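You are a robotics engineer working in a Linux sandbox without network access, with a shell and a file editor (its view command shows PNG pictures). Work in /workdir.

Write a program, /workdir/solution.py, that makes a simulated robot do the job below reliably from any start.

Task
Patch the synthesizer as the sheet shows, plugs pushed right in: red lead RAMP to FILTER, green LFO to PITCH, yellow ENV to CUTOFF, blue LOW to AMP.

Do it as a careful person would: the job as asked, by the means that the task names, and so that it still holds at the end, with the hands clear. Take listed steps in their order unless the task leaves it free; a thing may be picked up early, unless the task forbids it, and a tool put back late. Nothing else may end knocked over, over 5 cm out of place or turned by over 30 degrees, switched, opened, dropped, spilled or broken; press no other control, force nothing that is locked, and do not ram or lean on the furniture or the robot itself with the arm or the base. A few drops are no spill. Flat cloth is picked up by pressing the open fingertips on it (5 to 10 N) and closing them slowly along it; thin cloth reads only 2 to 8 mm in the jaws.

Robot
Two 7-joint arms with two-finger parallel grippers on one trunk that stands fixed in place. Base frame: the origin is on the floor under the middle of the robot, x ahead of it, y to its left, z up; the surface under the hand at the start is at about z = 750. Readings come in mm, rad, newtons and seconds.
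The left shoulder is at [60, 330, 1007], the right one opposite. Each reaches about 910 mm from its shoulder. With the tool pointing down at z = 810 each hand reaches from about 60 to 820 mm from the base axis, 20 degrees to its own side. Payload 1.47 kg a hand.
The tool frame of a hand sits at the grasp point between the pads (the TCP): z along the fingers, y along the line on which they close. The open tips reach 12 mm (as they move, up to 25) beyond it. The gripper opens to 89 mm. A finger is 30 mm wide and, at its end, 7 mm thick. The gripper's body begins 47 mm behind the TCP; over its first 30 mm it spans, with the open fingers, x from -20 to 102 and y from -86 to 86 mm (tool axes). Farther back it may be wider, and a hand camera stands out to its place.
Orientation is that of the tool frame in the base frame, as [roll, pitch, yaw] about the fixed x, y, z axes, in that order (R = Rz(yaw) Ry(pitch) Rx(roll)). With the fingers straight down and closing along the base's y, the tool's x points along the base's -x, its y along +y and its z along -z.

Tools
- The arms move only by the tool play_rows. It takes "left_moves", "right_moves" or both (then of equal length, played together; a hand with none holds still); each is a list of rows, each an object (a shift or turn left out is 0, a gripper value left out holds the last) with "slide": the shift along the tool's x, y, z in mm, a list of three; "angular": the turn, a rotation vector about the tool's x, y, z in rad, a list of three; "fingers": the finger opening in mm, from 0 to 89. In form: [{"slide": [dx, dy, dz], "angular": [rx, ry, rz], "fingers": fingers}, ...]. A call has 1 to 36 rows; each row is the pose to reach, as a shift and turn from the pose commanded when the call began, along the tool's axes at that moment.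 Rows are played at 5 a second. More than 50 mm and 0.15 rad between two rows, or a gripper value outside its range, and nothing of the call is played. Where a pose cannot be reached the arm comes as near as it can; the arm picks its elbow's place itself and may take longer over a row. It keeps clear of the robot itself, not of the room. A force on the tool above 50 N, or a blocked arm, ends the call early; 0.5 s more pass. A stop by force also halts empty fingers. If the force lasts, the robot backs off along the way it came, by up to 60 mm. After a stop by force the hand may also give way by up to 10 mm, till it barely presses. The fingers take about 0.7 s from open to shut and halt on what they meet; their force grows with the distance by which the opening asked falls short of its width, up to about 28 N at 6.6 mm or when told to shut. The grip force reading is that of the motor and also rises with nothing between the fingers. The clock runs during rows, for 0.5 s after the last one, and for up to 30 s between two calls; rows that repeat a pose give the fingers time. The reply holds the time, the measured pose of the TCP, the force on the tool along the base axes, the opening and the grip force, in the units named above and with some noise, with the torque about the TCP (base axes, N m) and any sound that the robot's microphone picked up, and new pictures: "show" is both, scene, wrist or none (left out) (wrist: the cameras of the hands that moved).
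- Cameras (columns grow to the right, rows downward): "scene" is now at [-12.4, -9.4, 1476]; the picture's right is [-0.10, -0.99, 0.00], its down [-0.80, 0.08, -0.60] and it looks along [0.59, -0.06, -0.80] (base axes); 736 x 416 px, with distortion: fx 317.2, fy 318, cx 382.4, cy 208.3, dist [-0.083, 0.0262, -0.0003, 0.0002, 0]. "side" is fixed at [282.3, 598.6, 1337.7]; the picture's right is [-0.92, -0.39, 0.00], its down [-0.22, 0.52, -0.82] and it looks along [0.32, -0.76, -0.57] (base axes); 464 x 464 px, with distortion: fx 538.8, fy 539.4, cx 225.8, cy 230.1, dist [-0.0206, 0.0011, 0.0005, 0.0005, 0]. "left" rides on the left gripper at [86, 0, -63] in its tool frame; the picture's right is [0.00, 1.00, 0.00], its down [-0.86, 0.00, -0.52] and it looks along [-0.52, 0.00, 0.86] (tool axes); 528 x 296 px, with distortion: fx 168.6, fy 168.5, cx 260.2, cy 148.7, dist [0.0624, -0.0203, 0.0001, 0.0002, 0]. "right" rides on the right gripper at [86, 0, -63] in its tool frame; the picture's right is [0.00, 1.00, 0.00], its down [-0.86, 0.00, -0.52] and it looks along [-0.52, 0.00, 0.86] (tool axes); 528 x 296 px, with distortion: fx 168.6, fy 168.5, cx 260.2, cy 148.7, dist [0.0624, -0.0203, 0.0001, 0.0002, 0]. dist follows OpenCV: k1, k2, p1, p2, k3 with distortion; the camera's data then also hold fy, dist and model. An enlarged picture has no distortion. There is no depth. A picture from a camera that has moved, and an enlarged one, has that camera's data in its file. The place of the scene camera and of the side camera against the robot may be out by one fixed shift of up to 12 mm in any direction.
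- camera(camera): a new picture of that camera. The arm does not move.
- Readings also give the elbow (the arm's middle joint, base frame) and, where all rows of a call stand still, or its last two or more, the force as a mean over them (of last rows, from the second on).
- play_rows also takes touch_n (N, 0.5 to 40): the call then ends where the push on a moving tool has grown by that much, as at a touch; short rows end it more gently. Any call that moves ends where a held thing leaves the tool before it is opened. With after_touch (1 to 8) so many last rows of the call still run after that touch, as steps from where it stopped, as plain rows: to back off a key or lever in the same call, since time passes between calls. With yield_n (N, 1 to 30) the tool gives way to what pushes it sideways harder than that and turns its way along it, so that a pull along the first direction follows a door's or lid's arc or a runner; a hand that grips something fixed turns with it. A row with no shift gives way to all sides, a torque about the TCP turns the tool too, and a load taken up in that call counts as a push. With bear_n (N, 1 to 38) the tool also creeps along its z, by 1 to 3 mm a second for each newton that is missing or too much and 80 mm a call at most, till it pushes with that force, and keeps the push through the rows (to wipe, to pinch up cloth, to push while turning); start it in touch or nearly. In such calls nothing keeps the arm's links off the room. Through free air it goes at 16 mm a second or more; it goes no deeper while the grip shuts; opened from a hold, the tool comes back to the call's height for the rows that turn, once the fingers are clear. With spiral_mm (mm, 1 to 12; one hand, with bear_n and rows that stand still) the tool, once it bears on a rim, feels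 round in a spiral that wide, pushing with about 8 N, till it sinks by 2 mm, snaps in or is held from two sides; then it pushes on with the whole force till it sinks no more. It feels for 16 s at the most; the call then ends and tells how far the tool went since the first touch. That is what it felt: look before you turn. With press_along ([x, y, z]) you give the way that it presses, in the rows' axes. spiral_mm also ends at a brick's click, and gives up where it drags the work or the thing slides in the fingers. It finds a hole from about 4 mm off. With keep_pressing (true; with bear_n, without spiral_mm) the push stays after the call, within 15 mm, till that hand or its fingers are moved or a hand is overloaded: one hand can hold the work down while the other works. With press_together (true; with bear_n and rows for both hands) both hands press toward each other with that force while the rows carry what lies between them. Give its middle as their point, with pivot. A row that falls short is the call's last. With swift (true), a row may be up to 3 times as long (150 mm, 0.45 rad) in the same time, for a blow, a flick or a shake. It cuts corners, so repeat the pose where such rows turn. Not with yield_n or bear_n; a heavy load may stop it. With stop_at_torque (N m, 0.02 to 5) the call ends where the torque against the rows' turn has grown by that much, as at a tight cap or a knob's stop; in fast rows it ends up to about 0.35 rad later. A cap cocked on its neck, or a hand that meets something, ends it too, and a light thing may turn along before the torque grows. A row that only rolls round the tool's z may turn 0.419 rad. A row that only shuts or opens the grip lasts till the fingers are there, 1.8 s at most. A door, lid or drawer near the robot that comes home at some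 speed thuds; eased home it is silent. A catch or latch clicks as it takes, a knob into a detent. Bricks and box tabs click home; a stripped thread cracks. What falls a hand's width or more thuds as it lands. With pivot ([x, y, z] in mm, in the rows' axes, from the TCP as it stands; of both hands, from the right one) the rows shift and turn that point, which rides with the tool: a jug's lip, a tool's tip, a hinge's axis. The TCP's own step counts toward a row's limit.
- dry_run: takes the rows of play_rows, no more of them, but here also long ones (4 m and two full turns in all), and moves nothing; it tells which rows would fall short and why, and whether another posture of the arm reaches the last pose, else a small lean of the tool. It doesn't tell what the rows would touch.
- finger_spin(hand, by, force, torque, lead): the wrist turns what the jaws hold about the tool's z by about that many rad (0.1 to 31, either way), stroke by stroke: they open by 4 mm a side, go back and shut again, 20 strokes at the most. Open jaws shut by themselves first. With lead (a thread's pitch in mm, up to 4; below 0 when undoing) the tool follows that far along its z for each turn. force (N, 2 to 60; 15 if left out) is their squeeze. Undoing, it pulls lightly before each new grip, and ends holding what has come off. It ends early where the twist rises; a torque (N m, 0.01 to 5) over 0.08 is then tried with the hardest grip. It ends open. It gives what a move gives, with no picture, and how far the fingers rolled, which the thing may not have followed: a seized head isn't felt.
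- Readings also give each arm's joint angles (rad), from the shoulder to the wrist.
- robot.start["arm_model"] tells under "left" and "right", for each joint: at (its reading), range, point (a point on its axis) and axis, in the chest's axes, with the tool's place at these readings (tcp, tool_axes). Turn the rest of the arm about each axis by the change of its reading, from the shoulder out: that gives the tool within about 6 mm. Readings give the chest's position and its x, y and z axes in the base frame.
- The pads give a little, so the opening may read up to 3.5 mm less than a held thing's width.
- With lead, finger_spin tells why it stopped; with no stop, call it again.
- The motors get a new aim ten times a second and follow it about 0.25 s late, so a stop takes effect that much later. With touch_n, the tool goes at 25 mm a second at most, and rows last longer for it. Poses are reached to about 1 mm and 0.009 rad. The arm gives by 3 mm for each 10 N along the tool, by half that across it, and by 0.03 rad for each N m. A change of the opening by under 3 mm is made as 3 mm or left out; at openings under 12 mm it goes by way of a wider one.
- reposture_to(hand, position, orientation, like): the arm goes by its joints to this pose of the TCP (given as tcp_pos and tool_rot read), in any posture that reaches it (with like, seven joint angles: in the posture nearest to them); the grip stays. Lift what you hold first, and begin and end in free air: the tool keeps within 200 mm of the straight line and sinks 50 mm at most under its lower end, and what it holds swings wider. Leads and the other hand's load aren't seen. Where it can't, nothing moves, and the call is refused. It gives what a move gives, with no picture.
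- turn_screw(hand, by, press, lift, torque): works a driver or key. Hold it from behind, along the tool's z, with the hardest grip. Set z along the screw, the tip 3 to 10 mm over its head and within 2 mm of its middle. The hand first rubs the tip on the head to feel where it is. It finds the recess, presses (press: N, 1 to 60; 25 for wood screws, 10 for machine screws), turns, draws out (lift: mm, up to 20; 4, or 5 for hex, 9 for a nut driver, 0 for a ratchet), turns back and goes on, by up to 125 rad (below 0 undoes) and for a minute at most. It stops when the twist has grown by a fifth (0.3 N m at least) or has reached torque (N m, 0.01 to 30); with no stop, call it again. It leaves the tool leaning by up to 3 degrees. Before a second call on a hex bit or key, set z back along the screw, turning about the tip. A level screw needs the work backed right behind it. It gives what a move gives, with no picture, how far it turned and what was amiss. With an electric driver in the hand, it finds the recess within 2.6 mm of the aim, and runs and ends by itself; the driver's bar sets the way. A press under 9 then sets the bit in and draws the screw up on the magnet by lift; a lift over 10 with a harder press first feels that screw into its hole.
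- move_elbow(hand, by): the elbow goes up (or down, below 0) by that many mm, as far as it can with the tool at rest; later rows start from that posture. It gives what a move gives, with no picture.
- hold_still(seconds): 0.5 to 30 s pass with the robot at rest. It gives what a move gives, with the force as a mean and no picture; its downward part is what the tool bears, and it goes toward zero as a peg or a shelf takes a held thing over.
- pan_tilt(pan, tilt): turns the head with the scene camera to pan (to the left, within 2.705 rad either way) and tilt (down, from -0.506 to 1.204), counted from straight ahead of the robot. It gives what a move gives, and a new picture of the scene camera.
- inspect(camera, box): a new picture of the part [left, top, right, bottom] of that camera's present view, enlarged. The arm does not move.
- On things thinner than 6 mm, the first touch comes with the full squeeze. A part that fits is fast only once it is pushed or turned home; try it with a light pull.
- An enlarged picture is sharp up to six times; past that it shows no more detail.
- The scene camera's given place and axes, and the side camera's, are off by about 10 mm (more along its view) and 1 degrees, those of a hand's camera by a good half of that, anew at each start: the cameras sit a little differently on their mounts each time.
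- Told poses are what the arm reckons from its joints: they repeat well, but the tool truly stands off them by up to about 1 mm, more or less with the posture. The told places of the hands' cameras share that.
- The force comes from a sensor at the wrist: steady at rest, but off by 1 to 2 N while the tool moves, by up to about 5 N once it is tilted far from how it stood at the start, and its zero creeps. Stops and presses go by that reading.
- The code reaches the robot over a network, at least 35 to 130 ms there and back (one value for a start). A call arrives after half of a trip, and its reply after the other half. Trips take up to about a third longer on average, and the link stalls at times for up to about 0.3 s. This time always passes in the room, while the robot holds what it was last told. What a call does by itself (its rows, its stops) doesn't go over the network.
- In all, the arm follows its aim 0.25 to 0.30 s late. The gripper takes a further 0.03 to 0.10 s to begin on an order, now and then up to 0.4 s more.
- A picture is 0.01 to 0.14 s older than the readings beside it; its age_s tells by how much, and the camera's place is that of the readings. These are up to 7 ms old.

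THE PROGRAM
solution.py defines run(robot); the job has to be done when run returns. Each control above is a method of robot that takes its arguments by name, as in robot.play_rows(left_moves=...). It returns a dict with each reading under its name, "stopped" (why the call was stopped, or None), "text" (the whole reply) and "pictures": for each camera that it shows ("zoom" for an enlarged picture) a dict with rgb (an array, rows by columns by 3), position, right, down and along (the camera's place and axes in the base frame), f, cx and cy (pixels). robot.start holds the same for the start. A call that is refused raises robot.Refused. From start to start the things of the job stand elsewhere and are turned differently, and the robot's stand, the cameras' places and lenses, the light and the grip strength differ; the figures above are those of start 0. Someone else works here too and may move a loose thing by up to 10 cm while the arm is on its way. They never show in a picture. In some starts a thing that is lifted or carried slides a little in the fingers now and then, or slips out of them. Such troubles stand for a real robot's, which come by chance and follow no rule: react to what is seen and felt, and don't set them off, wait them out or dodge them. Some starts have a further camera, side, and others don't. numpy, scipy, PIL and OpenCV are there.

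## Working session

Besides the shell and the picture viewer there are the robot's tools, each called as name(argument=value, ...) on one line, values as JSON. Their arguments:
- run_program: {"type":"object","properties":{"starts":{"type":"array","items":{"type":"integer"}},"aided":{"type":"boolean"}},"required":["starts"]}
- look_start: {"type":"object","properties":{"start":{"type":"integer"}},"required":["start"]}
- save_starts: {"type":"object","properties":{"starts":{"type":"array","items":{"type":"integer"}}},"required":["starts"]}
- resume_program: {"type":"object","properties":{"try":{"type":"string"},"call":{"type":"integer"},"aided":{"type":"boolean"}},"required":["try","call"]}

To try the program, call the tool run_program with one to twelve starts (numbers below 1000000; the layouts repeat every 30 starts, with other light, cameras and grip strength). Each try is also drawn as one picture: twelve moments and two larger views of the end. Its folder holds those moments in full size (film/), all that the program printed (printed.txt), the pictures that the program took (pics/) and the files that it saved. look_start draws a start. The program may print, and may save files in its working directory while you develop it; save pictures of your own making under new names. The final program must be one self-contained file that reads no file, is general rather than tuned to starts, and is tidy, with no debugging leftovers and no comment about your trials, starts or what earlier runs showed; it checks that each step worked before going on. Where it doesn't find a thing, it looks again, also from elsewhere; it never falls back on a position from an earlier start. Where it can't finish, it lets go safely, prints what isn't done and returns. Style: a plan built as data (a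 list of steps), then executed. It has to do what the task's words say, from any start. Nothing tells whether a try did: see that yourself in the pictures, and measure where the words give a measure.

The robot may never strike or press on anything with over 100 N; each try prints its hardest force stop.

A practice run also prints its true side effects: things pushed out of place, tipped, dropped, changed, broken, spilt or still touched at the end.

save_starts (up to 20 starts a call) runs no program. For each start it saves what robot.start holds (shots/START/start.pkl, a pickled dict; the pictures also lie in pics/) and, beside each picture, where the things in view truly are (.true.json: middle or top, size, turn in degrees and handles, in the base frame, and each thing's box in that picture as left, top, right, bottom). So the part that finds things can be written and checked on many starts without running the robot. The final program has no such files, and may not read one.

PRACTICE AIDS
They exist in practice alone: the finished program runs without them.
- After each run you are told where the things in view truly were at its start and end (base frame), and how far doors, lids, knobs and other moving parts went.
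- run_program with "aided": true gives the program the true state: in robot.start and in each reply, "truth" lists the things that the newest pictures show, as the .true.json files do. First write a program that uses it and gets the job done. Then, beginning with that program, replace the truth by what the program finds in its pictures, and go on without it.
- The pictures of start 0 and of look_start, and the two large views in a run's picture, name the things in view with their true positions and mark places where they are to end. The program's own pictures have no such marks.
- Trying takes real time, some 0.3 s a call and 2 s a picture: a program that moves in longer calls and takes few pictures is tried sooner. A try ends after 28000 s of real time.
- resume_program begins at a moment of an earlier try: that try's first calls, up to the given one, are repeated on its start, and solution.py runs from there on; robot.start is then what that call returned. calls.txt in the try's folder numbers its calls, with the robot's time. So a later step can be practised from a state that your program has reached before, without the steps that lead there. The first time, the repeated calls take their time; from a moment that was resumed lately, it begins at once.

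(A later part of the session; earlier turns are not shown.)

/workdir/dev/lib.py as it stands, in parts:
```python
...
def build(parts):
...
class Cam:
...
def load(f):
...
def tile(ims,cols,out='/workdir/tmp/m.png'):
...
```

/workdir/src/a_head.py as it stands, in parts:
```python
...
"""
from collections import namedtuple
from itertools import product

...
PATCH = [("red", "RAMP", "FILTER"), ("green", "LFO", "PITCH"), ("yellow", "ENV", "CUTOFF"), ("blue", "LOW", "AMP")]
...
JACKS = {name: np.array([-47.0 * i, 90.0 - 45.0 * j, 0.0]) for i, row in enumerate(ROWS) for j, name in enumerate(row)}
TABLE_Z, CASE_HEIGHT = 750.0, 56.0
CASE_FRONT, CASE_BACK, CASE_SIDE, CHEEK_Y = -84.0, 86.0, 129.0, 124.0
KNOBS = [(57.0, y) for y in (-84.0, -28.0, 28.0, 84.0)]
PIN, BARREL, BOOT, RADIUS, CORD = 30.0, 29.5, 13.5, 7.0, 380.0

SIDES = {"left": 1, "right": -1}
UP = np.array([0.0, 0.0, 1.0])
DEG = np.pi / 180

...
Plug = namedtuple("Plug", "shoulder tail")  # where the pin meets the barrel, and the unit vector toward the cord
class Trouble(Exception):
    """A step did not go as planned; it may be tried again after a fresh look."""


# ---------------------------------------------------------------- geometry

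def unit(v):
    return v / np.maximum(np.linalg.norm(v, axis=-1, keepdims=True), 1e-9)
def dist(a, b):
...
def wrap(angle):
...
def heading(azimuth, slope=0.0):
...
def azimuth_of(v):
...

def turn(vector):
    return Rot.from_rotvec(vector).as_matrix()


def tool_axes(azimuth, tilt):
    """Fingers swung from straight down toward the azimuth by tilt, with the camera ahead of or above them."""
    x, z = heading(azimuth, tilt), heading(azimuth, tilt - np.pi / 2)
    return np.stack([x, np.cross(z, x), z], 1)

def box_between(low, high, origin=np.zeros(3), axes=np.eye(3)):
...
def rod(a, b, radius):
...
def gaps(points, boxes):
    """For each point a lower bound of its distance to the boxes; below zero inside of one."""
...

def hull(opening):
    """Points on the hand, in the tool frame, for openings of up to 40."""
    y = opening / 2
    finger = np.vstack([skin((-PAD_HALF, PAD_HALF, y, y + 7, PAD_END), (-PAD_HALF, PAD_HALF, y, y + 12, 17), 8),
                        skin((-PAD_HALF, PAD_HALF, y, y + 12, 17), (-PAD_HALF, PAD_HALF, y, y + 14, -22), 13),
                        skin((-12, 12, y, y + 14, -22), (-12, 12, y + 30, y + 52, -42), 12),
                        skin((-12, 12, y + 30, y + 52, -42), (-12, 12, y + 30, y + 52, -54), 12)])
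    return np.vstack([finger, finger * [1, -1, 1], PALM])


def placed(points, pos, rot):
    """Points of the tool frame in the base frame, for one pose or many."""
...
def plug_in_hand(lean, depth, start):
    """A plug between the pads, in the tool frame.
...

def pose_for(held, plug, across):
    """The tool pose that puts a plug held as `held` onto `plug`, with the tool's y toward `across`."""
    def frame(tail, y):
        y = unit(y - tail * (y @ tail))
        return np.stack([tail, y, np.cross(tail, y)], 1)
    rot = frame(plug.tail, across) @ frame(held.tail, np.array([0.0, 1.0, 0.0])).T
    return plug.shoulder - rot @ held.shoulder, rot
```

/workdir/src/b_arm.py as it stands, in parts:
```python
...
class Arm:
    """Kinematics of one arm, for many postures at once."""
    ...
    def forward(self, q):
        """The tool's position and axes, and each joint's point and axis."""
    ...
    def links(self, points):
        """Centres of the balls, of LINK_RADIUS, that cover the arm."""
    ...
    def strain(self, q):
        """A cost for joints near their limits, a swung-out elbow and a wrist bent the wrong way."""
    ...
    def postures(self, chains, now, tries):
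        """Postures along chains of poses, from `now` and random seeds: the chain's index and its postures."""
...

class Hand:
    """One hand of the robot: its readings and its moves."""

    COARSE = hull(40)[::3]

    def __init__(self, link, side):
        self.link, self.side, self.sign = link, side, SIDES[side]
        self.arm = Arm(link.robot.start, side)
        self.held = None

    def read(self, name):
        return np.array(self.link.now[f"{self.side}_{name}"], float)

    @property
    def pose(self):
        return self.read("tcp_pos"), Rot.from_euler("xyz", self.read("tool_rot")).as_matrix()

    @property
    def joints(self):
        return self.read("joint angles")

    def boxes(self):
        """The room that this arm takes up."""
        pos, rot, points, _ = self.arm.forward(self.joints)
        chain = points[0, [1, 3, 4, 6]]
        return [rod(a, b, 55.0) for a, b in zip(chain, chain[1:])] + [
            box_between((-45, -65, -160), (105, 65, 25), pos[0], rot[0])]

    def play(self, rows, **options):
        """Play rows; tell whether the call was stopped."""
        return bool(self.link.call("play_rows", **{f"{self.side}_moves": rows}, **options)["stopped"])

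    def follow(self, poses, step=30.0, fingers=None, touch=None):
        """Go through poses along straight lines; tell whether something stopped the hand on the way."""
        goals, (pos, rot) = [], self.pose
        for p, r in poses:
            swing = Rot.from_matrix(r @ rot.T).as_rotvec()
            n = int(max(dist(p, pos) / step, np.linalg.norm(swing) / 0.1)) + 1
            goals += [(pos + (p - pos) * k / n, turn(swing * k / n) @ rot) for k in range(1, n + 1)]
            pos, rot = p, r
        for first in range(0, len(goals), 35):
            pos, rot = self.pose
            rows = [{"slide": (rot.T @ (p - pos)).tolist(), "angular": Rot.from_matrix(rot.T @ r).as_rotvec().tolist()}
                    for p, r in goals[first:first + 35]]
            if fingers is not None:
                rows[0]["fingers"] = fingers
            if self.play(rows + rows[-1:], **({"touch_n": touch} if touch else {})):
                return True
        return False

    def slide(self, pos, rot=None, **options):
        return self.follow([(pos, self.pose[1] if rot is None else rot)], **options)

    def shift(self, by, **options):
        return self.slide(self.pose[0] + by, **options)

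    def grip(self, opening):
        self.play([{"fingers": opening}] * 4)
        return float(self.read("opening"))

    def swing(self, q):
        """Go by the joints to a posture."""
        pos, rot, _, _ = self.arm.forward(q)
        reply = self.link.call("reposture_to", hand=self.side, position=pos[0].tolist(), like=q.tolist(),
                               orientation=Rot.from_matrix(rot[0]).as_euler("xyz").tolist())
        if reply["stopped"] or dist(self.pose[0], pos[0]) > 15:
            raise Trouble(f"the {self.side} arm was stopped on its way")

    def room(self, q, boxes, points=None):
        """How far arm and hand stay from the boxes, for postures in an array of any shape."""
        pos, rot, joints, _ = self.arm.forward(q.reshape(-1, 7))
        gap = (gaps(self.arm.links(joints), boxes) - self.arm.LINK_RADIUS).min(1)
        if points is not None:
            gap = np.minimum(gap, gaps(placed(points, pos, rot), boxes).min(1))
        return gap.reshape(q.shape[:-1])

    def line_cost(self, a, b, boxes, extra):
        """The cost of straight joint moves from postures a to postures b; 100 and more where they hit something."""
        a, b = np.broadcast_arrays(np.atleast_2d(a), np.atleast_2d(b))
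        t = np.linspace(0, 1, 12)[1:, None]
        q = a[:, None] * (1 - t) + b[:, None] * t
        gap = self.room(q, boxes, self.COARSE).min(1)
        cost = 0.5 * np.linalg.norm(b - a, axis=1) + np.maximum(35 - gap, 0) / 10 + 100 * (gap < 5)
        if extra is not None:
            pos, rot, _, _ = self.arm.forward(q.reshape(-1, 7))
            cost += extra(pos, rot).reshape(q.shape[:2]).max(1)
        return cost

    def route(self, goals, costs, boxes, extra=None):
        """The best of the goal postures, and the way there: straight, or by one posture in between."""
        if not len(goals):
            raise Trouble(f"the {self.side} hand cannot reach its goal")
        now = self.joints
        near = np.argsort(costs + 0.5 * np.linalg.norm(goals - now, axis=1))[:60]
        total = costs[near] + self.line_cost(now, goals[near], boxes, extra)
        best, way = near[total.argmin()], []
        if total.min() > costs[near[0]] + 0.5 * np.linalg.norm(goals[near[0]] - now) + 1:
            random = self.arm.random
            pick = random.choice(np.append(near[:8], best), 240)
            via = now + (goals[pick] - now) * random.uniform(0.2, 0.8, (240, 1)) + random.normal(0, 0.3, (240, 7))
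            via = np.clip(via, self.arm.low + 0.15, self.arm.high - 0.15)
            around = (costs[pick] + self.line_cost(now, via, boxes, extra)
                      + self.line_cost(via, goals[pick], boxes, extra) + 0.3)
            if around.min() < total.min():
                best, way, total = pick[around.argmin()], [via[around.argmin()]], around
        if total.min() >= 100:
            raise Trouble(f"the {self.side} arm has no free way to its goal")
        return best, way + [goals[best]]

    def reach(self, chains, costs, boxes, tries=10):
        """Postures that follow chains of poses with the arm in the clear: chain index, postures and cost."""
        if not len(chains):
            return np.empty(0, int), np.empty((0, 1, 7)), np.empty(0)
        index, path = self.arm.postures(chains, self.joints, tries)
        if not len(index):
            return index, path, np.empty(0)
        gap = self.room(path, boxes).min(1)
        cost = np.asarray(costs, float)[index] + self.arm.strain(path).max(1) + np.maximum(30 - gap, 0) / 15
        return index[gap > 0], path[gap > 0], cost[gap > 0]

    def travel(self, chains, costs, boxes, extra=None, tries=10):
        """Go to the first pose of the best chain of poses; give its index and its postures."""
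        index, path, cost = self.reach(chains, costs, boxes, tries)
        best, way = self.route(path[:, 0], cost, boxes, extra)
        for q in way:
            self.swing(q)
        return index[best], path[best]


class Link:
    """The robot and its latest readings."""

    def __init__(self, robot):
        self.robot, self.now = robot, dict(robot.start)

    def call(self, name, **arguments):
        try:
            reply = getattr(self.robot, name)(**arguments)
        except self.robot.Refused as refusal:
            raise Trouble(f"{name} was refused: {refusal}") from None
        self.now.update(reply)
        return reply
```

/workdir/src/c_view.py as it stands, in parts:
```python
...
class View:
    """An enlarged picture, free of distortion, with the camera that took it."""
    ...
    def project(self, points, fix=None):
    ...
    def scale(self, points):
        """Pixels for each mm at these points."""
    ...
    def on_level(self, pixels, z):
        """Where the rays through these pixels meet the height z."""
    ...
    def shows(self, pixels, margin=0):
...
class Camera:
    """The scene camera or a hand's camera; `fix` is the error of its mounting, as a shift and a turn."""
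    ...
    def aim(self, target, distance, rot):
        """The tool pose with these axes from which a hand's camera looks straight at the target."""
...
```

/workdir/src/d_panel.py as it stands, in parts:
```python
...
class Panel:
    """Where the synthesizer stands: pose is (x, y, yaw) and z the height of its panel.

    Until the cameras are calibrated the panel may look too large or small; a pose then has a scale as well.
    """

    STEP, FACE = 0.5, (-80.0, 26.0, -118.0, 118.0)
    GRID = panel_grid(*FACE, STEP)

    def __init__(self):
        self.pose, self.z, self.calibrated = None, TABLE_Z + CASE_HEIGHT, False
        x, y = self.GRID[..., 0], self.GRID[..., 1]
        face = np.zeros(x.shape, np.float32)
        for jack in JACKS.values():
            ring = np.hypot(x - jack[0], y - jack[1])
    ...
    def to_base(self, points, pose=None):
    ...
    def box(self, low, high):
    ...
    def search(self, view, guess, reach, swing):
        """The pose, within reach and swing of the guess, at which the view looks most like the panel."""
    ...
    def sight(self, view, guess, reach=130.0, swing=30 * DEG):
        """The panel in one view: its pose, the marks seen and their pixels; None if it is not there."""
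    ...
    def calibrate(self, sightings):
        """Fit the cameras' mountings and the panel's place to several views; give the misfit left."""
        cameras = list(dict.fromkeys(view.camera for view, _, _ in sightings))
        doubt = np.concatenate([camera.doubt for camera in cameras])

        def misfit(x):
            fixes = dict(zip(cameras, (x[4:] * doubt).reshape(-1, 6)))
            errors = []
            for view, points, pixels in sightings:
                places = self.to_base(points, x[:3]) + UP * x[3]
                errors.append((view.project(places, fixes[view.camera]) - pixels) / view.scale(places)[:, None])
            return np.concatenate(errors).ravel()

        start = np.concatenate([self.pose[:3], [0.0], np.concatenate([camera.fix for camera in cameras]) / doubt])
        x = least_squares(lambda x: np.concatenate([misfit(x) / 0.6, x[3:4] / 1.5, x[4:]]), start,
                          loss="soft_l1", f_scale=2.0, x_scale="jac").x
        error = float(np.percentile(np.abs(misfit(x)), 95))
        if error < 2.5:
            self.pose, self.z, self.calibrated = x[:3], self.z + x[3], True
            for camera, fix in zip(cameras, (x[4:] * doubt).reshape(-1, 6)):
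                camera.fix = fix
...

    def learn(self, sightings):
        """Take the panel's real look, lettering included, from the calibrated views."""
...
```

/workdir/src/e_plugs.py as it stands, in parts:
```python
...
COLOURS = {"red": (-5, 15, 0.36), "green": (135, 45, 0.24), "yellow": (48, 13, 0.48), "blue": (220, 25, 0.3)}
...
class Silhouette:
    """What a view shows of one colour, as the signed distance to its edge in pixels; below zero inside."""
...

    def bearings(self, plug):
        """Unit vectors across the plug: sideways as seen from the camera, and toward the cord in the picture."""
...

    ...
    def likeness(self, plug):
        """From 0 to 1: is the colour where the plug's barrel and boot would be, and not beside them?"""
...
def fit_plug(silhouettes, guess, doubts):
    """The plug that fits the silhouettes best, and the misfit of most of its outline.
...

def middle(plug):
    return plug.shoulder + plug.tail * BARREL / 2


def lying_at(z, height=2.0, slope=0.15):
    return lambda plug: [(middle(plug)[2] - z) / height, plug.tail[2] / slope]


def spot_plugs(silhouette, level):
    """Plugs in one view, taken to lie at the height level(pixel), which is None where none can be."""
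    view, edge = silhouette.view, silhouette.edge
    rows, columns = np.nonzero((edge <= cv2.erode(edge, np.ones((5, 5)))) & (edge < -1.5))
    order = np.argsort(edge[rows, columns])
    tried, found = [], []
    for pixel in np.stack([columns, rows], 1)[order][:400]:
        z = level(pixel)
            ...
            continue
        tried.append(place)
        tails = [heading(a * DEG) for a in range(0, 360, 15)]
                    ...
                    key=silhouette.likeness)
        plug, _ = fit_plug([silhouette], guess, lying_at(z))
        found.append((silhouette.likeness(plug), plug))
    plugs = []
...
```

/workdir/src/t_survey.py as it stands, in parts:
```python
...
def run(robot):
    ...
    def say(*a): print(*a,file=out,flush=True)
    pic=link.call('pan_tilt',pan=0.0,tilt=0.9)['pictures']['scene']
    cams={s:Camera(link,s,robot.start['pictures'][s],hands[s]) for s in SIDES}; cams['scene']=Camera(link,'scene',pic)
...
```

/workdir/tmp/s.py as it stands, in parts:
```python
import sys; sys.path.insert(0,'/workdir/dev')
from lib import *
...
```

```bash
cd /workdir; ls runs/005_start0 runs/005_start0/film runs/005_start0/pics | head -70; cat dev/e1.py; cat runs/005_start0/printed.txt | tail -40
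```

```text
runs/005_start0:
calls.txt
film
film.png
pics
printed.txt
solution.py

runs/005_start0/film:
00_0s.png
01_7s.png
02_8s.png
03_8s.png
04_15s.png
05_23s.png
06_28s.png
07_33s.png
08_40s.png
09_46s.png
10_50s.png
11_50s.png

runs/005_start0/pics:
000_left.json
000_left.png
000_right.json
000_right.png
000_scene.json
000_scene.png
000_side.json
000_side.png
004_scene.json
004_scene.png
005_scene.json
005_scene.png
008_left.json
008_left.png
023_left.json
023_left.png
024_zoom.json
024_zoom.png
029_left.json
029_left.png
035_zoom.json
035_zoom.png
036_scene.json
036_scene.png
LEAN=np.radians(15)
class Bot:
    def __init__(s,robot):
        s.r=robot; s.now=robot.start; s.arm={h:Arm(robot.start,h) for h in ('left','right')}
    def pose(s,h): return np.array(s.now[h+'_tcp_pos'],float), Rot.from_euler('xyz',s.now[h+'_tool_rot']).as_matrix()
    def q(s,h): return np.array(s.now[h+'_joint angles'])
    def tell(s,h,w=''):
        n=s.now; print(w,n['time'],n[h+'_tcp_pos'],'F',n[h+'_wrist_force'],'T',n[h+'_wrist_torque'],'op',n[h+'_opening'],n[h+'_grasp_force'],n['stopped'],{k:v for k,v in n.items() if not any(x in k for x in ('left_','right_','chest','head','truth','pictures','text','time','stopped','joints allow'))})
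    def joints(s,h,q):
        p,R,_,_=s.arm[h].forward(q)
        s.now=s.r.reposture_to(hand=h,position=list(p[0]),orientation=list(Rot.from_matrix(R[0]).as_euler('xyz')),like=list(q))
        print('   joints',s.now['time'],np.abs(s.q(h)-q).max().round(3),s.now['stopped'])
    def move(s,h,p=None,R=None,f=None,step=30,hold=2,**kw):
        p0,R0=s.pose(h); p=p0 if p is None else p; R=R0 if R is None else R
        d=R0.T@(np.array(p)-p0); w=Rot.from_matrix(R0.T@R).as_rotvec()
        n=int(max(np.linalg.norm(d)/step,np.linalg.norm(w)/0.12))+1
        rows=[dict(slide=list(d*(i+1)/n),angular=list(w*(i+1)/n)) for i in range(n)]
        if f is not None:
            for r in rows: r['fingers']=f
        rows+= [rows[-1]]*hold
        s.now=s.r.play_rows(**{h+'_moves':rows},**kw)
def grip_point(e):
    u=-16*np.cos(e)-24.5*np.sin(e)-6; w=16*np.sin(e)+24.5*np.cos(e)-6
    return np.array([u*np.cos(e)+w*np.sin(e),0,-u*np.sin(e)+w*np.cos(e)])
def plan(bot,h,sh,psi,jack,az,e=LEAN):
    A=bot.arm[h]; g=grip_point(e); rng=np.random.default_rng(0)
    R=tool_axes(az,np.pi/2-e); top=jack+[0,0,70]
    seeds=rng.uniform([-.3,0,-1,1,-3,.4,-3],[1.5,1,1,2.8,3,1.8,3],(120,7))
    q,ok=A.solve(top-R@g,R,seeds); q=q[ok&(q[:,5]>.3)]
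    best=None
    d0=(psi-az+np.pi)%(2*np.pi)-np.pi
    for d in (d0,d0-2*np.pi*np.sign(d0)):
        qs=[q];good=np.ones(len(q),bool)
        for t in np.linspace(0,1,25)[1:]:
            R=tool_axes(az+d*t,np.pi/2*(1-t)-e); p=top+(sh+[0,0,90]-top)*t+[0,0,60*np.sin(np.pi*t)]
            qq,ok=A.solve(p-R@g,R,qs[-1],12); good&=ok&(np.abs(qq-qs[-1]).max(1)<.6); qs.append(qq)
        qs=np.array(qs)[::-1]
        cost=np.abs(np.diff(qs,axis=0)).sum((0,2))+2*np.abs(qs[:,:,2]).max(0)+1e3*~good
        i=cost.argmin()
        if best is None or cost[i]<best[0]: best=cost[i],qs[:,i]
    print('plan',best[0],best[1][0],best[1][-1])
    return best[1] if best[0]<1e3 else None
def run(robot):
    bot=Bot(robot)
    def truth():
        r=robot.camera(camera='scene'); return r['truth']
    home={h:bot.arm[h].solve(np.array([330,s*330,1050.]),tool_axes(0,0),[0,0,0,2,0,1.3,0])[0][0] for h,s in (('left',1),('right',-1))}
    for h in home: bot.joints(h,home[h])
    T=truth(); sy=[t for t in T if t['name']=='patch synthesizer'][0]
    yaw=np.radians(sy['yaw']+90); Rz=Rot.from_euler('z',yaw).as_matrix()
    def jack(row,col): return np.array([*sy['centre'][:2],806])+Rz@[1-46*row,88-44*col,0]
    for c,h,j,az in STEPS:
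        J=jack(*j); T=truth()
        ps=[t for t in T if t['name']==c+' plug']; print(ps)
        t=[t for t in ps if t['tilt']>30][0]
        psi=np.radians(t['yaw']-90); u=np.array([np.cos(psi),np.sin(psi),0]); sh=np.array(t['centre'])-6.5*u
        qs=plan(bot,h,sh,psi,J,np.radians(az)+yaw)
        if qs is None: return
        g=grip_point(LEAN); R=tool_axes(psi,-LEAN)
        bot.joints(h,bot.arm[h].solve(sh+[0,0,200]-R@g,R,qs[0])[0][0])
        bot.move(h,sh+[0,0,50]-R@g,R,28); robot.camera(camera=h)
        bot.move(h,sh+[0,0,-4]-R@g,R,step=10,touch_n=4); bot.tell(h,'down'); print('   short by',bot.pose(h)[0]-(sh-R@g))
        bot.move(h,bot.pose(h)[0]+[0,0,1.5]); bot.tell(h,'up')
        bot.move(h,f=0,hold=4); bot.tell(h,'shut')
        bot.move(h,sh+[0,0,90]-R@g,R,step=10,touch_n=8); bot.tell(h,'lift')
        for q in qs[4::4]: bot.joints(h,q); bot.tell(h)
        R=tool_axes(np.radians(az)+yaw,np.pi/2-LEAN)
        bot.move(h,J+[0,0,38]-R@g,R); bot.tell(h,'above')
        robot.camera(camera=h); r=robot.inspect(camera='scene',box=[280,130,500,280]); print([t for t in r['truth'] if t['name']==c+' plug'],J)
        bot.move(h,J+[0,0,-3]-R@g,R,step=2,touch_n=4); bot.tell(h,'touch'); print('   height',(bot.pose(h)[0]+R@g-J))
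        bot.now=robot.play_rows(**{h+'_moves':[{}]*5},bear_n=25,spiral_mm=5,press_along=list(R.T@[0,0,-1.])); bot.tell(h,'spiral'); print('   height',(bot.pose(h)[0]+R@g-J))
        robot.camera(camera=h)
        bot.move(h,f=26,hold=4); bot.tell(h,'open')
        p=bot.pose(h)[0]
        bot.move(h,p-R[:,2]*40+[0,0,5]); bot.move(h,p-R[:,2]*80+[0,0,120]); bot.tell(h,'away')
        bot.joints(h,home[h])
        robot.inspect(camera='scene',box=[260,130,500,280])
    print(truth())
STEPS=[('red','left',(0,0),-60),('red','left',(1,1),-45)]
   joints 3.6 0.014 None
   joints 7.5 0.012 None
[{'name': 'red plug', 'centre': [500.0, 211.0, 757.0], 'size': [14.0, 14.0, 73.0], 'yaw': 94.0, 'tilt': 90, 'foot_top_z': [750.0, 764.0]}, {'name': 'red plug', 'centre': [502.0, 170.0, 757.0], 'size': [14.0, 14.0, 73.0], 'yaw': 94.0, 'tilt': 90, 'foot_top_z': [750.0, 764.0]}]
plan 10.968470162340182 [0.06 0.33 0.18 1.89 0.02 1.18 0.29] [ 0.52  0.18 -0.11  2.42  2.32  0.91 -2.72]
   joints 9.9 0.008 None
down 15.1 [521.8, 212.6, 778.0] F [-0.2, -0.1, 0.4] T [0.02, -0.01, 0.02] op 27.7 0.0 stopped in row 7 (left hand): the force on the tool changed by as much as was asked; the commanded pose now lies on the row's line, as far along as the tool got {}
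   short by [ 0.56  0.11 -0.81]
up 16.3 [521.8, 212.6, 779.1] F [0.1, -0.1, 0.0] T [0.01, 0.02, 0.01] op 27.7 0.1 None {}
shut 18.1 [521.8, 212.6, 779.1] F [0.2, 0.0, 0.0] T [0.01, 0.01, 0.01] op 13.9 27.8 None {}
lift 22.7 [521.5, 212.5, 869.1] F [0.0, 0.1, -0.4] T [-0.01, 0.0, 0.02] op 13.9 27.6 None {}
   joints 23.8 0.014 None
 23.8 [520.0, 171.6, 910.7] F [0.4, -0.1, 0.0] T [0.01, 0.05, 0.0] op 13.9 27.8 None {}
   joints 24.9 0.01 None
 24.9 [516.8, 134.3, 941.2] F [0.1, 0.0, -0.3] T [0.01, 0.04, -0.02] op 13.9 28.1 None {}
   joints 26.1 0.01 None
 26.1 [513.0, 101.1, 956.5] F [0.1, 0.2, -0.4] T [0.0, 0.03, -0.04] op 13.9 27.8 None {}
   joints 28.4 0.04 None
 28.4 [511.0, 70.9, 953.1] F [0.3, 0.2, -0.1] T [0.02, 0.07, -0.06] op 13.9 27.8 None {}
   joints 30.4 0.026 None
 30.4 [511.6, 42.5, 933.8] F [0.0, 0.4, -0.2] T [0.01, 0.04, -0.08] op 13.9 28.0 None {}
   joints 31.9 0.021 None
 31.9 [515.3, 15.5, 904.4] F [0.0, 0.3, -0.3] T [0.01, 0.02, -0.07] op 13.9 28.1 None {}
above 33.3 [514.7, 14.1, 870.8] F [0.1, 0.2, -0.2] T [0.04, 0.03, -0.05] op 13.9 28.0 None {}
[{'name': 'red plug', 'centre': [525.0, -5.0, 849.0], 'size': [14.0, 14.0, 73.0], 'yaw': 28.0, 'tilt': 1, 'foot_top_z': [812.0, 886.0]}, {'name': 'red plug', 'centre': [490.0, 140.0, 759.0], 'size': [14.0, 14.0, 73.0], 'yaw': -159.0, 'tilt': 79, 'foot_top_z': [743.0, 776.0]}] [526.  -4. 806.]
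touch 35.4 [514.6, 14.5, 863.0] F [0.1, 0.2, -0.2] T [0.02, 0.03, -0.07] op 13.9 27.4 stopped in row 7 (left hand): the force on the tool changed by as much as was asked; the commanded pose now lies on the row's line, as far along as the tool got {}
   height [-0.5  -0.38 29.2 ]
spiral 40.3 [513.7, 17.5, 829.4] F [0.0, 0.4, 0.3] T [-0.01, -0.02, -0.07] op 13.9 27.7 stopped in row 5 (left hand): it sank and bears again, or is held from two sides; the commanded pose is now the measured one {'the left tool went since the first touch': [-1.5, 3.6, -33.0], 'heard': 'snap'}
   height [-1.4   2.62 -4.4 ]
open 42.2 [513.7, 17.5, 829.4] F [0.1, 0.0, 0.0] T [0.03, 0.03, -0.07] op 25.7 0.1 None {}
away 45.6 [475.2, 84.7, 970.5] F [0.1, 0.3, -0.1] T [0.02, 0.02, -0.09] op 25.7 0.0 None {}
   joints 49.4 0.003 None
[{'name': 'red plug', 'centre': [524.0, -2.0, 813.0], 'size': [14.0, 14.0, 73.0], 'yaw': 31.0, 'tilt': 0, 'foot_top_z': [776.0, 849.0]}, {'name': 'red plug', 'centre': [494.0, 133.0, 761.0], 'size': [14.0, 14.0, 73.0], 'yaw': -171.0, 'tilt': 76, 'foot_top_z': [743.0, 779.0]}]
plan 1017.6139036850584 [-2.94 -0.42  2.97  1.67  2.97 -1.   -1.3 ] [-0.86 -1.13  1.7   2.54  2.97  0.94 -1.92]
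```

View /workdir/runs/005_start0/film.png

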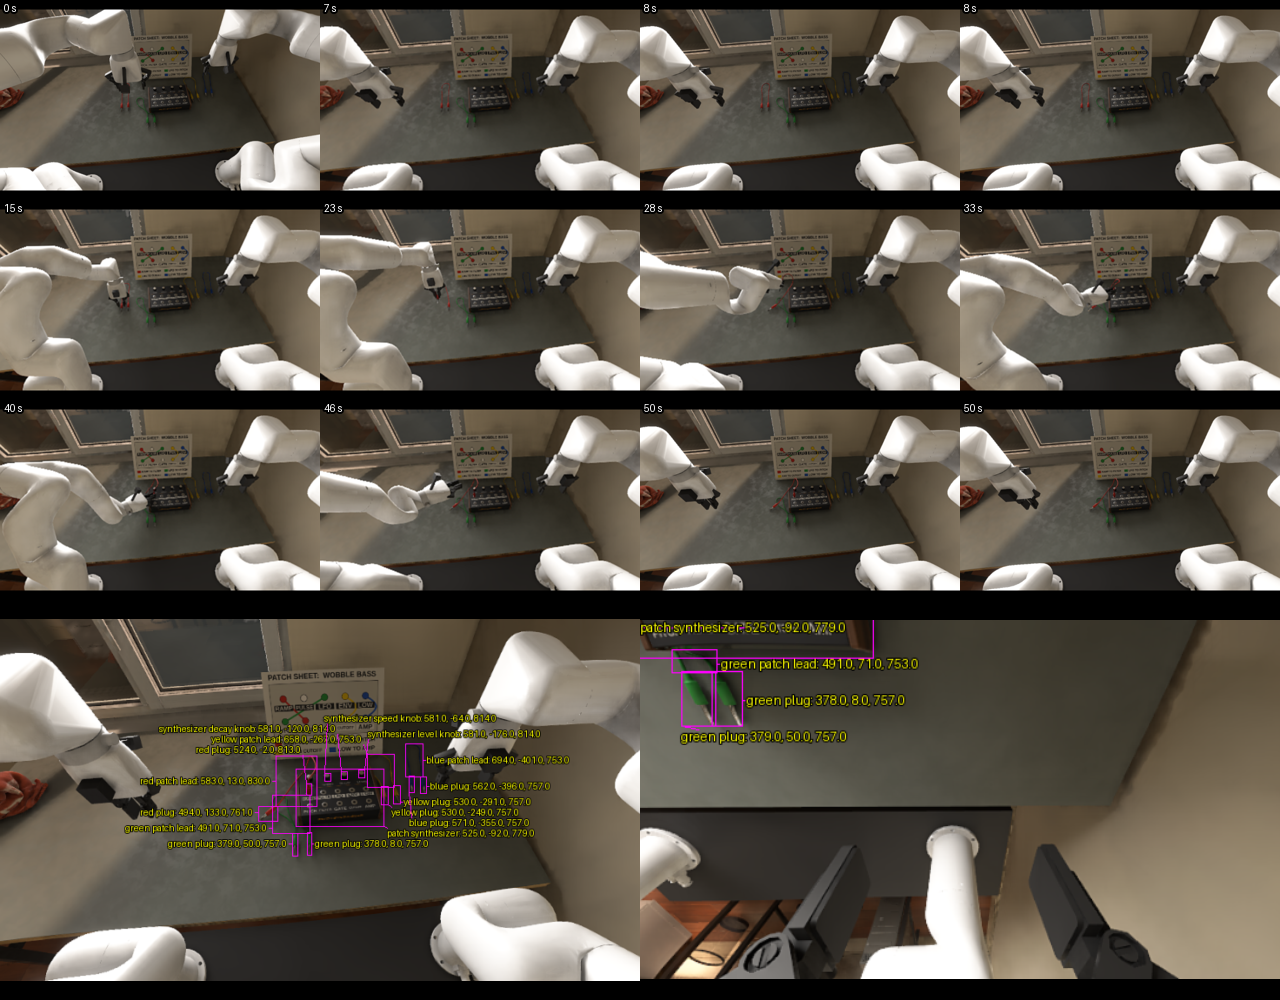

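```bash
cd /workdir; ls shots/9/pics; cat > tmp/w.py <<'E'
import sys; sys.path.insert(0,'/workdir/dev')
from lib import *
ims=[]
for n in (9,25,1,29,13,4):
    S=pickle.load(open(f'shots/{n}/start.pkl','rb')); p=S['pictures']['scene']; im=np.array(p['rgb'])[...,::-1].copy()
    K=np.array([[p['f'],0,p['cx']],[0,p['f'],p['cy']],[0,0,1.]]); A=np.array([p['right'],p['down'],p['along']])
    def pr(P): return cv2.projectPoints(np.ascontiguousarray((np.array(P,float)-p['position'])@A.T),np.zeros(3),np.zeros(3),K,np.array(p['dist'],float))[0][:,0].astype(np.int32)
    for y in (-450,-550,-650,-750): cv2.polylines(im,[pr([(x,y,750) for x in range(150,900,50)])],0,(0,255,255),1)
    for x in (150,250,350): cv2.polylines(im,[pr([(x,y,750) for y in range(-750,600,50)])],0,(255,0,255),1)
    cv2.putText(im,f"{n} {S['right_elbow']}",(5,15),0,.5,(0,255,255)); ims.append(im)
tile(ims,2)
E
python3 tmp/w.py
```

```text
000_left.json
000_left.png
000_left.true.json
000_right.json
000_right.png
000_right.true.json
000_scene.json
000_scene.png
000_scene.true.json
000_side.json
000_side.png
000_side.true.json
```

View /workdir/tmp/m.png

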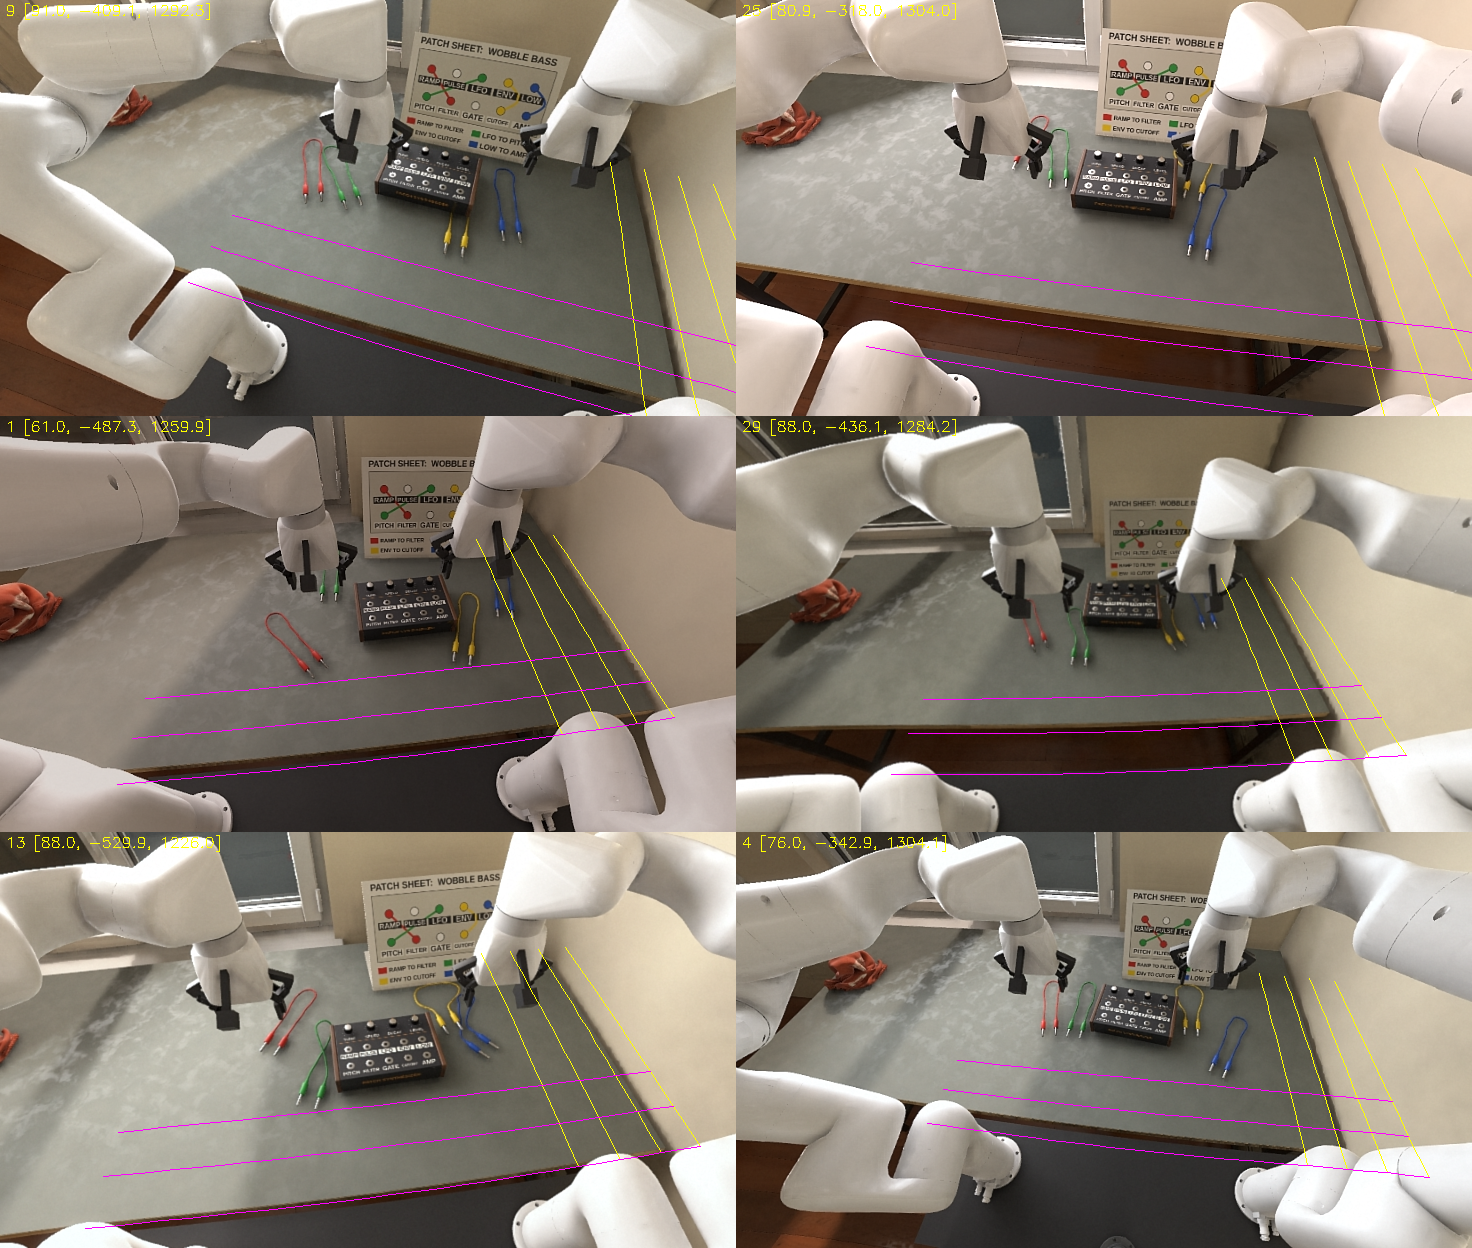

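```bash
cd /workdir; python3 - <<'E'
import re
p='src/a_head.py'; s=open(p).read()
s=s.replace("from collections import namedtuple\n","from collections import Counter, namedtuple\nfrom functools import lru_cache\n")
s=s.replace("def hull(opening):","@lru_cache(maxsize=None)\ndef hull(opening):")
s=s.replace("KNOBS = [(57.0, y) for y in (-84.0, -28.0, 28.0, 84.0)]\n","")
s=s.replace('''def turn(vector):
    return Rot.from_rotvec(vector).as_matrix()
''','''def turn(vector):
    return Rot.from_rotvec(vector).as_matrix()


def turn_between(a, b):
    """The rotation vector that takes the axes a to the axes b."""
    return Rot.from_matrix(b @ a.T).as_rotvec()
''')
s=s.replace('''def pose_for(held, plug, across):''','''def middle(plug):
    return plug.shoulder + plug.tail * BARREL / 2


def spine(plug, lengths):
    """Points on a plug's axis, at these distances behind its shoulder."""
    return plug.shoulder + np.outer(lengths, plug.tail)


def underside(plug):
    """The height of a lying plug's lowest point."""
    return (spine(plug, (-PIN, 0, BARREL))[:, 2] - (3.0, RADIUS, RADIUS)).min()


def pose_for(held, plug, across):''')
open(p,'w').write(s)

p='src/b_arm.py'; s=open(p).read()
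a=s.index("class Hand:"); b=s.index("class Link:")
s=s[:a]+'''class Hand:
    """One hand of the robot: its readings and its moves. `held` is the plug in it, in the tool frame."""

    COARSE = hull(40)[::3]

    def __init__(self, link, side):
        self.link, self.side, self.sign = link, side, SIDES[side]
        self.arm = Arm(link.robot.start, side)
        self.camera = Camera(link, side, link.robot.start["pictures"][side], self)
        self.held = None

    def read(self, name):
        return np.array(self.link.now[f"{self.side}_{name}"], float)

    @property
    def pose(self):
        return self.read("tcp_pos"), Rot.from_euler("xyz", self.read("tool_rot")).as_matrix()

    @property
    def joints(self):
        return self.read("joint angles")

    @property
    def plug(self):
        pos, rot = self.pose
        return Plug(pos + rot @ self.held.shoulder, rot @ self.held.tail)

    def take(self, plug):
        """Note that this plug is held; the pads keep it in the plane between them."""
        pos, rot = self.pose
        tail = unit(plug.tail @ rot * [1, 0, 1])
        self.held = Plug((middle(plug) - pos) @ rot * [1, 0, 1] - tail * BARREL / 2, tail)

    def boxes(self):
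        """The room that this arm takes up."""
        pos, rot, points, _ = self.arm.forward(self.joints)
        chain = points[0, [1, 3, 4, 6]]
        return [rod(a, b, 55.0) for a, b in zip(chain, chain[1:])] + [
            box_between((-45, -65, -160), (105, 65, 25), pos[0], rot[0])]

    def command(self, name, **arguments):
        """Make a call that moves this hand; tell whether it was stopped."""
        reply = self.link.call(name, **arguments)
        self.link.moved = True
        if self.held is not None and self.read("opening") < 2 * RADIUS - 4.5:
            self.held = None
            raise Trouble(f"the plug slipped out of the {self.side} hand")
        return bool(reply["stopped"])

    def play(self, rows, **options):
        return self.command("play_rows", **{f"{self.side}_moves": rows}, **options)

    def slide(self, goal, axes=None, step=30.0, touch=None):
        """Go straight to a pose, or only till a touch of that many N; tell whether something stopped the hand."""
        pos, rot = self.pose
        shift, swing = (goal - pos) @ rot, np.zeros(3) if axes is None else turn_between(rot, axes) @ rot
        count = int(max(min(np.linalg.norm(shift) / step, 34), np.linalg.norm(swing) / 0.1)) + 1
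        rows = [{"slide": (shift * k / count).tolist(), "angular": (swing * k / count).tolist()}
                for k in range(1, count + 1)]
        return self.play(rows + rows[-1:], **({"touch_n": touch} if touch else {}))

    def shift(self, by, **options):
        return self.slide(self.pose[0] + by, **options)

    def feel_to(self, goal, axes=None, touch=GENTLE):
        """Go straight to a pose through what should be free air."""
        if self.slide(goal, axes, step=12.0, touch=touch):
            raise Trouble(f"the {self.side} hand met something on its way")
        if dist(self.pose[0], goal) > 6:
            raise Trouble(f"the {self.side} hand fell short of its goal")

    def grip(self, opening):
        if opening:
            self.held = None
        self.play([{"fingers": opening}] * 4)
        return float(self.read("opening"))

    def swing(self, q):
        """Go by the joints to a posture."""
        pos, rot, _, _ = self.arm.forward(q)
        stopped = self.command("reposture_to", hand=self.side, position=pos[0].tolist(), like=q.tolist(),
                               orientation=Rot.from_matrix(rot[0]).as_euler("xyz").tolist())
        if stopped or dist(self.pose[0], pos[0]) > 15:
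            raise Trouble(f"the {self.side} arm was stopped on its way")

    def room(self, q, boxes, points=None):
        """How far arm and hand stay from the boxes, for postures in an array of any shape."""
        pos, rot, joints, _ = self.arm.forward(q.reshape(-1, 7))
        gap = (gaps(self.arm.links(joints), boxes) - self.arm.LINK_RADIUS).min(1)
        if points is not None:
            gap = np.minimum(gap, gaps(placed(points, pos, rot), boxes).min(1))
        return gap.reshape(q.shape[:-1])

    def line_cost(self, a, b, boxes, extra):
        """The cost of straight joint moves from postures a to postures b; 100 and more where they hit something.

        extra(positions, axes) adds a cost for poses of the tool on the way.
        """
        a, b = np.broadcast_arrays(np.atleast_2d(a), np.atleast_2d(b))
        t = np.linspace(0, 1, 12)[1:, None]
        q = a[:, None] * (1 - t) + b[:, None] * t
        points = self.COARSE if self.held is None else np.vstack([self.COARSE, spine(self.held, (-PIN, 0))])
        gap = self.room(q, boxes, points).min(1)
        cost = 0.5 * np.linalg.norm(b - a, axis=1) + np.maximum(35 - gap, 0) / 10 + 100 * (gap < 5)
        if extra is not None:
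            pos, rot, _, _ = self.arm.forward(q.reshape(-1, 7))
            cost += extra(pos, rot).reshape(q.shape[:2]).max(1)
        return cost

    def route(self, goals, costs, boxes, extra):
        """The best of the goal postures, and the way there: straight, or by one posture in between."""
        now = self.joints
        near = np.argsort(costs + 0.5 * np.linalg.norm(goals - now, axis=1))[:60]
        total = costs[near] + self.line_cost(now, goals[near], boxes, extra)
        best, way = near[total.argmin()], []
        if total.min() > costs[near[0]] + 0.5 * np.linalg.norm(goals[near[0]] - now) + 1:
            random = self.arm.random
            pick = random.choice(np.append(near[:8], best), 240)
            via = now + (goals[pick] - now) * random.uniform(0.2, 0.8, (240, 1)) + random.normal(0, 0.3, (240, 7))
            via = np.clip(via, self.arm.low + 0.15, self.arm.high - 0.15)
            around = (costs[pick] + self.line_cost(now, via, boxes, extra)
                      + self.line_cost(via, goals[pick], boxes, extra) + 0.3)
            if around.min() < total.min():
                best, way, total = pick[around.argmin()], [via[around.argmin()]], around
        if total.min() >= 100:
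            raise Trouble(f"the {self.side} arm has no free way to its goal")
        return best, way + [goals[best]]

    def reach(self, chains, boxes, tries=10):
        """Postures that follow chains of poses with the arm in the clear: chain index, postures and cost."""
        index, path = self.arm.postures(chains, self.joints, tries) if len(chains) else ([], [])
        if not len(index):
            return np.empty(0, int), np.empty((0, 1, 7)), np.empty(0)
        gap = self.room(path, boxes).min(1)
        cost = self.arm.strain(path).max(1) + np.maximum(30 - gap, 0) / 15
        return index[gap > 0], path[gap > 0], cost[gap > 0]

    def efforts(self, chains, boxes):
        """The cost of each chain of poses in its best posture; infinite where there is none."""
        index, _, cost = self.reach(chains, boxes)
        best = np.full(len(chains), np.inf)
        np.minimum.at(best, index, cost)
        return best

    def travel(self, chains, costs, boxes, extra=None, tries=16):
        """Go to the first pose of the best chain of poses, and give that chain's index."""
        index, path, cost = self.reach(chains, boxes, tries)
        if not len(index):
            raise Trouble(f"the {self.side} hand cannot reach its goal")
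        cost = cost + np.asarray(costs, float)[index]
        for parts in (1, 2, 3, 3, 3):
            best, way = self.route(path[:, 0], cost, boxes, extra)
            try:
                for q in way:
                    for part in np.linspace(self.joints, q, parts + 1)[1:]:
                        self.swing(part)
            except Refusal:
                cost[np.abs(path[:, 0] - way[-1]).max(1) < 0.3] += parts - 1
            else:
                self.play([{}])
                return index[best]
        raise Trouble(f"the {self.side} arm was refused every way to its goal")


'''+s[b:]
s=s.replace("self.robot, self.now = robot, dict(robot.start)","self.robot, self.now, self.moved = robot, dict(robot.start), True")
s=s.replace('raise Trouble(f"{name} was refused','raise Refusal(f"{name} was refused')
open(p,'w').write(s)

p='src/a_head.py'; s=open(p).read()
s=s.replace('''after a fresh look."""
''','''after a fresh look."""


class Refusal(Trouble):
    """The robot did not take a call, and nothing moved."""
''')
s=s.replace('SIDES = {"left": 1, "right": -1}\n','SIDES = {"left": 1, "right": -1}\nGENTLE = 4.0  # the force that counts as a touch\n')
open(p,'w').write(s)

p='src/e_plugs.py'; s=open(p).read()
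s=s.replace('''def middle(plug):
    return plug.shoulder + plug.tail * BARREL / 2


def lying_at(z, height=2.0, slope=0.15):
    return lambda plug: [(middle(plug)[2] - z) / height, plug.tail[2] / slope]
''','''def lying_on(z, height=2.0, slope=0.15):
    return lambda plug: [(underside(plug) - z) / height, plug.tail[2] / slope]
''')
s=s.replace('''    def bearings(self, plug):''','''    def cores(self):
        """The pixels that lie deepest inside of the colour, the deepest first, and their depths in pixels."""
        rows, columns = np.nonzero((self.edge <= cv2.erode(self.edge, np.ones((5, 5)))) & (self.edge < -1.5))
        order = np.argsort(self.edge[rows, columns])[:400]
        return np.stack([columns, rows], 1)[order], -self.edge[rows, columns][order]

    def bearings(self, plug):''')
a=s.index('    """Plugs in one view, taken'); b=s.index("        tried.append(place)")
s=s[:a]+'''    """Plugs in one view, the likeliest first; they lie on the height level(pixel), which is None where none can."""
    view, tried, found = silhouette.view, [], []
    for pixel, depth in zip(*silhouette.cores()):
        z = level(pixel)
        if z is None:
            continue
        place = view.on_level(pixel, z + RADIUS)
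        if not 3.8 < depth / view.scale(place) < 16 or any(dist(place, p) < 13 for p in tried):
            continue
'''+s[b:]
s=s.replace("guess, lying_at(z))","guess, lying_on(z))")
open(p,'w').write(s)
E
cat > src/f_bench.py <<'E'


# ---------------------------------------------------------------- the table as a whole

SHEET_HALF, SHEET_LENGTH, SHEET_LEAN = 212.0, 300.0, 27 * DEG
# The squares of the sheet's legend: how far left of its middle and how far up its face they are.
LEGEND = {"red": (177.0, 60.0), "green": (-21.0, 60.0), "yellow": (177.0, 27.0), "blue": (-21.0, 27.0)}
WALL_AWAY, EDGE_AWAY = 540.0, 335.0  # the table reaches at least so far right of the synthesizer and before it


def find_sheet(silhouettes, table):
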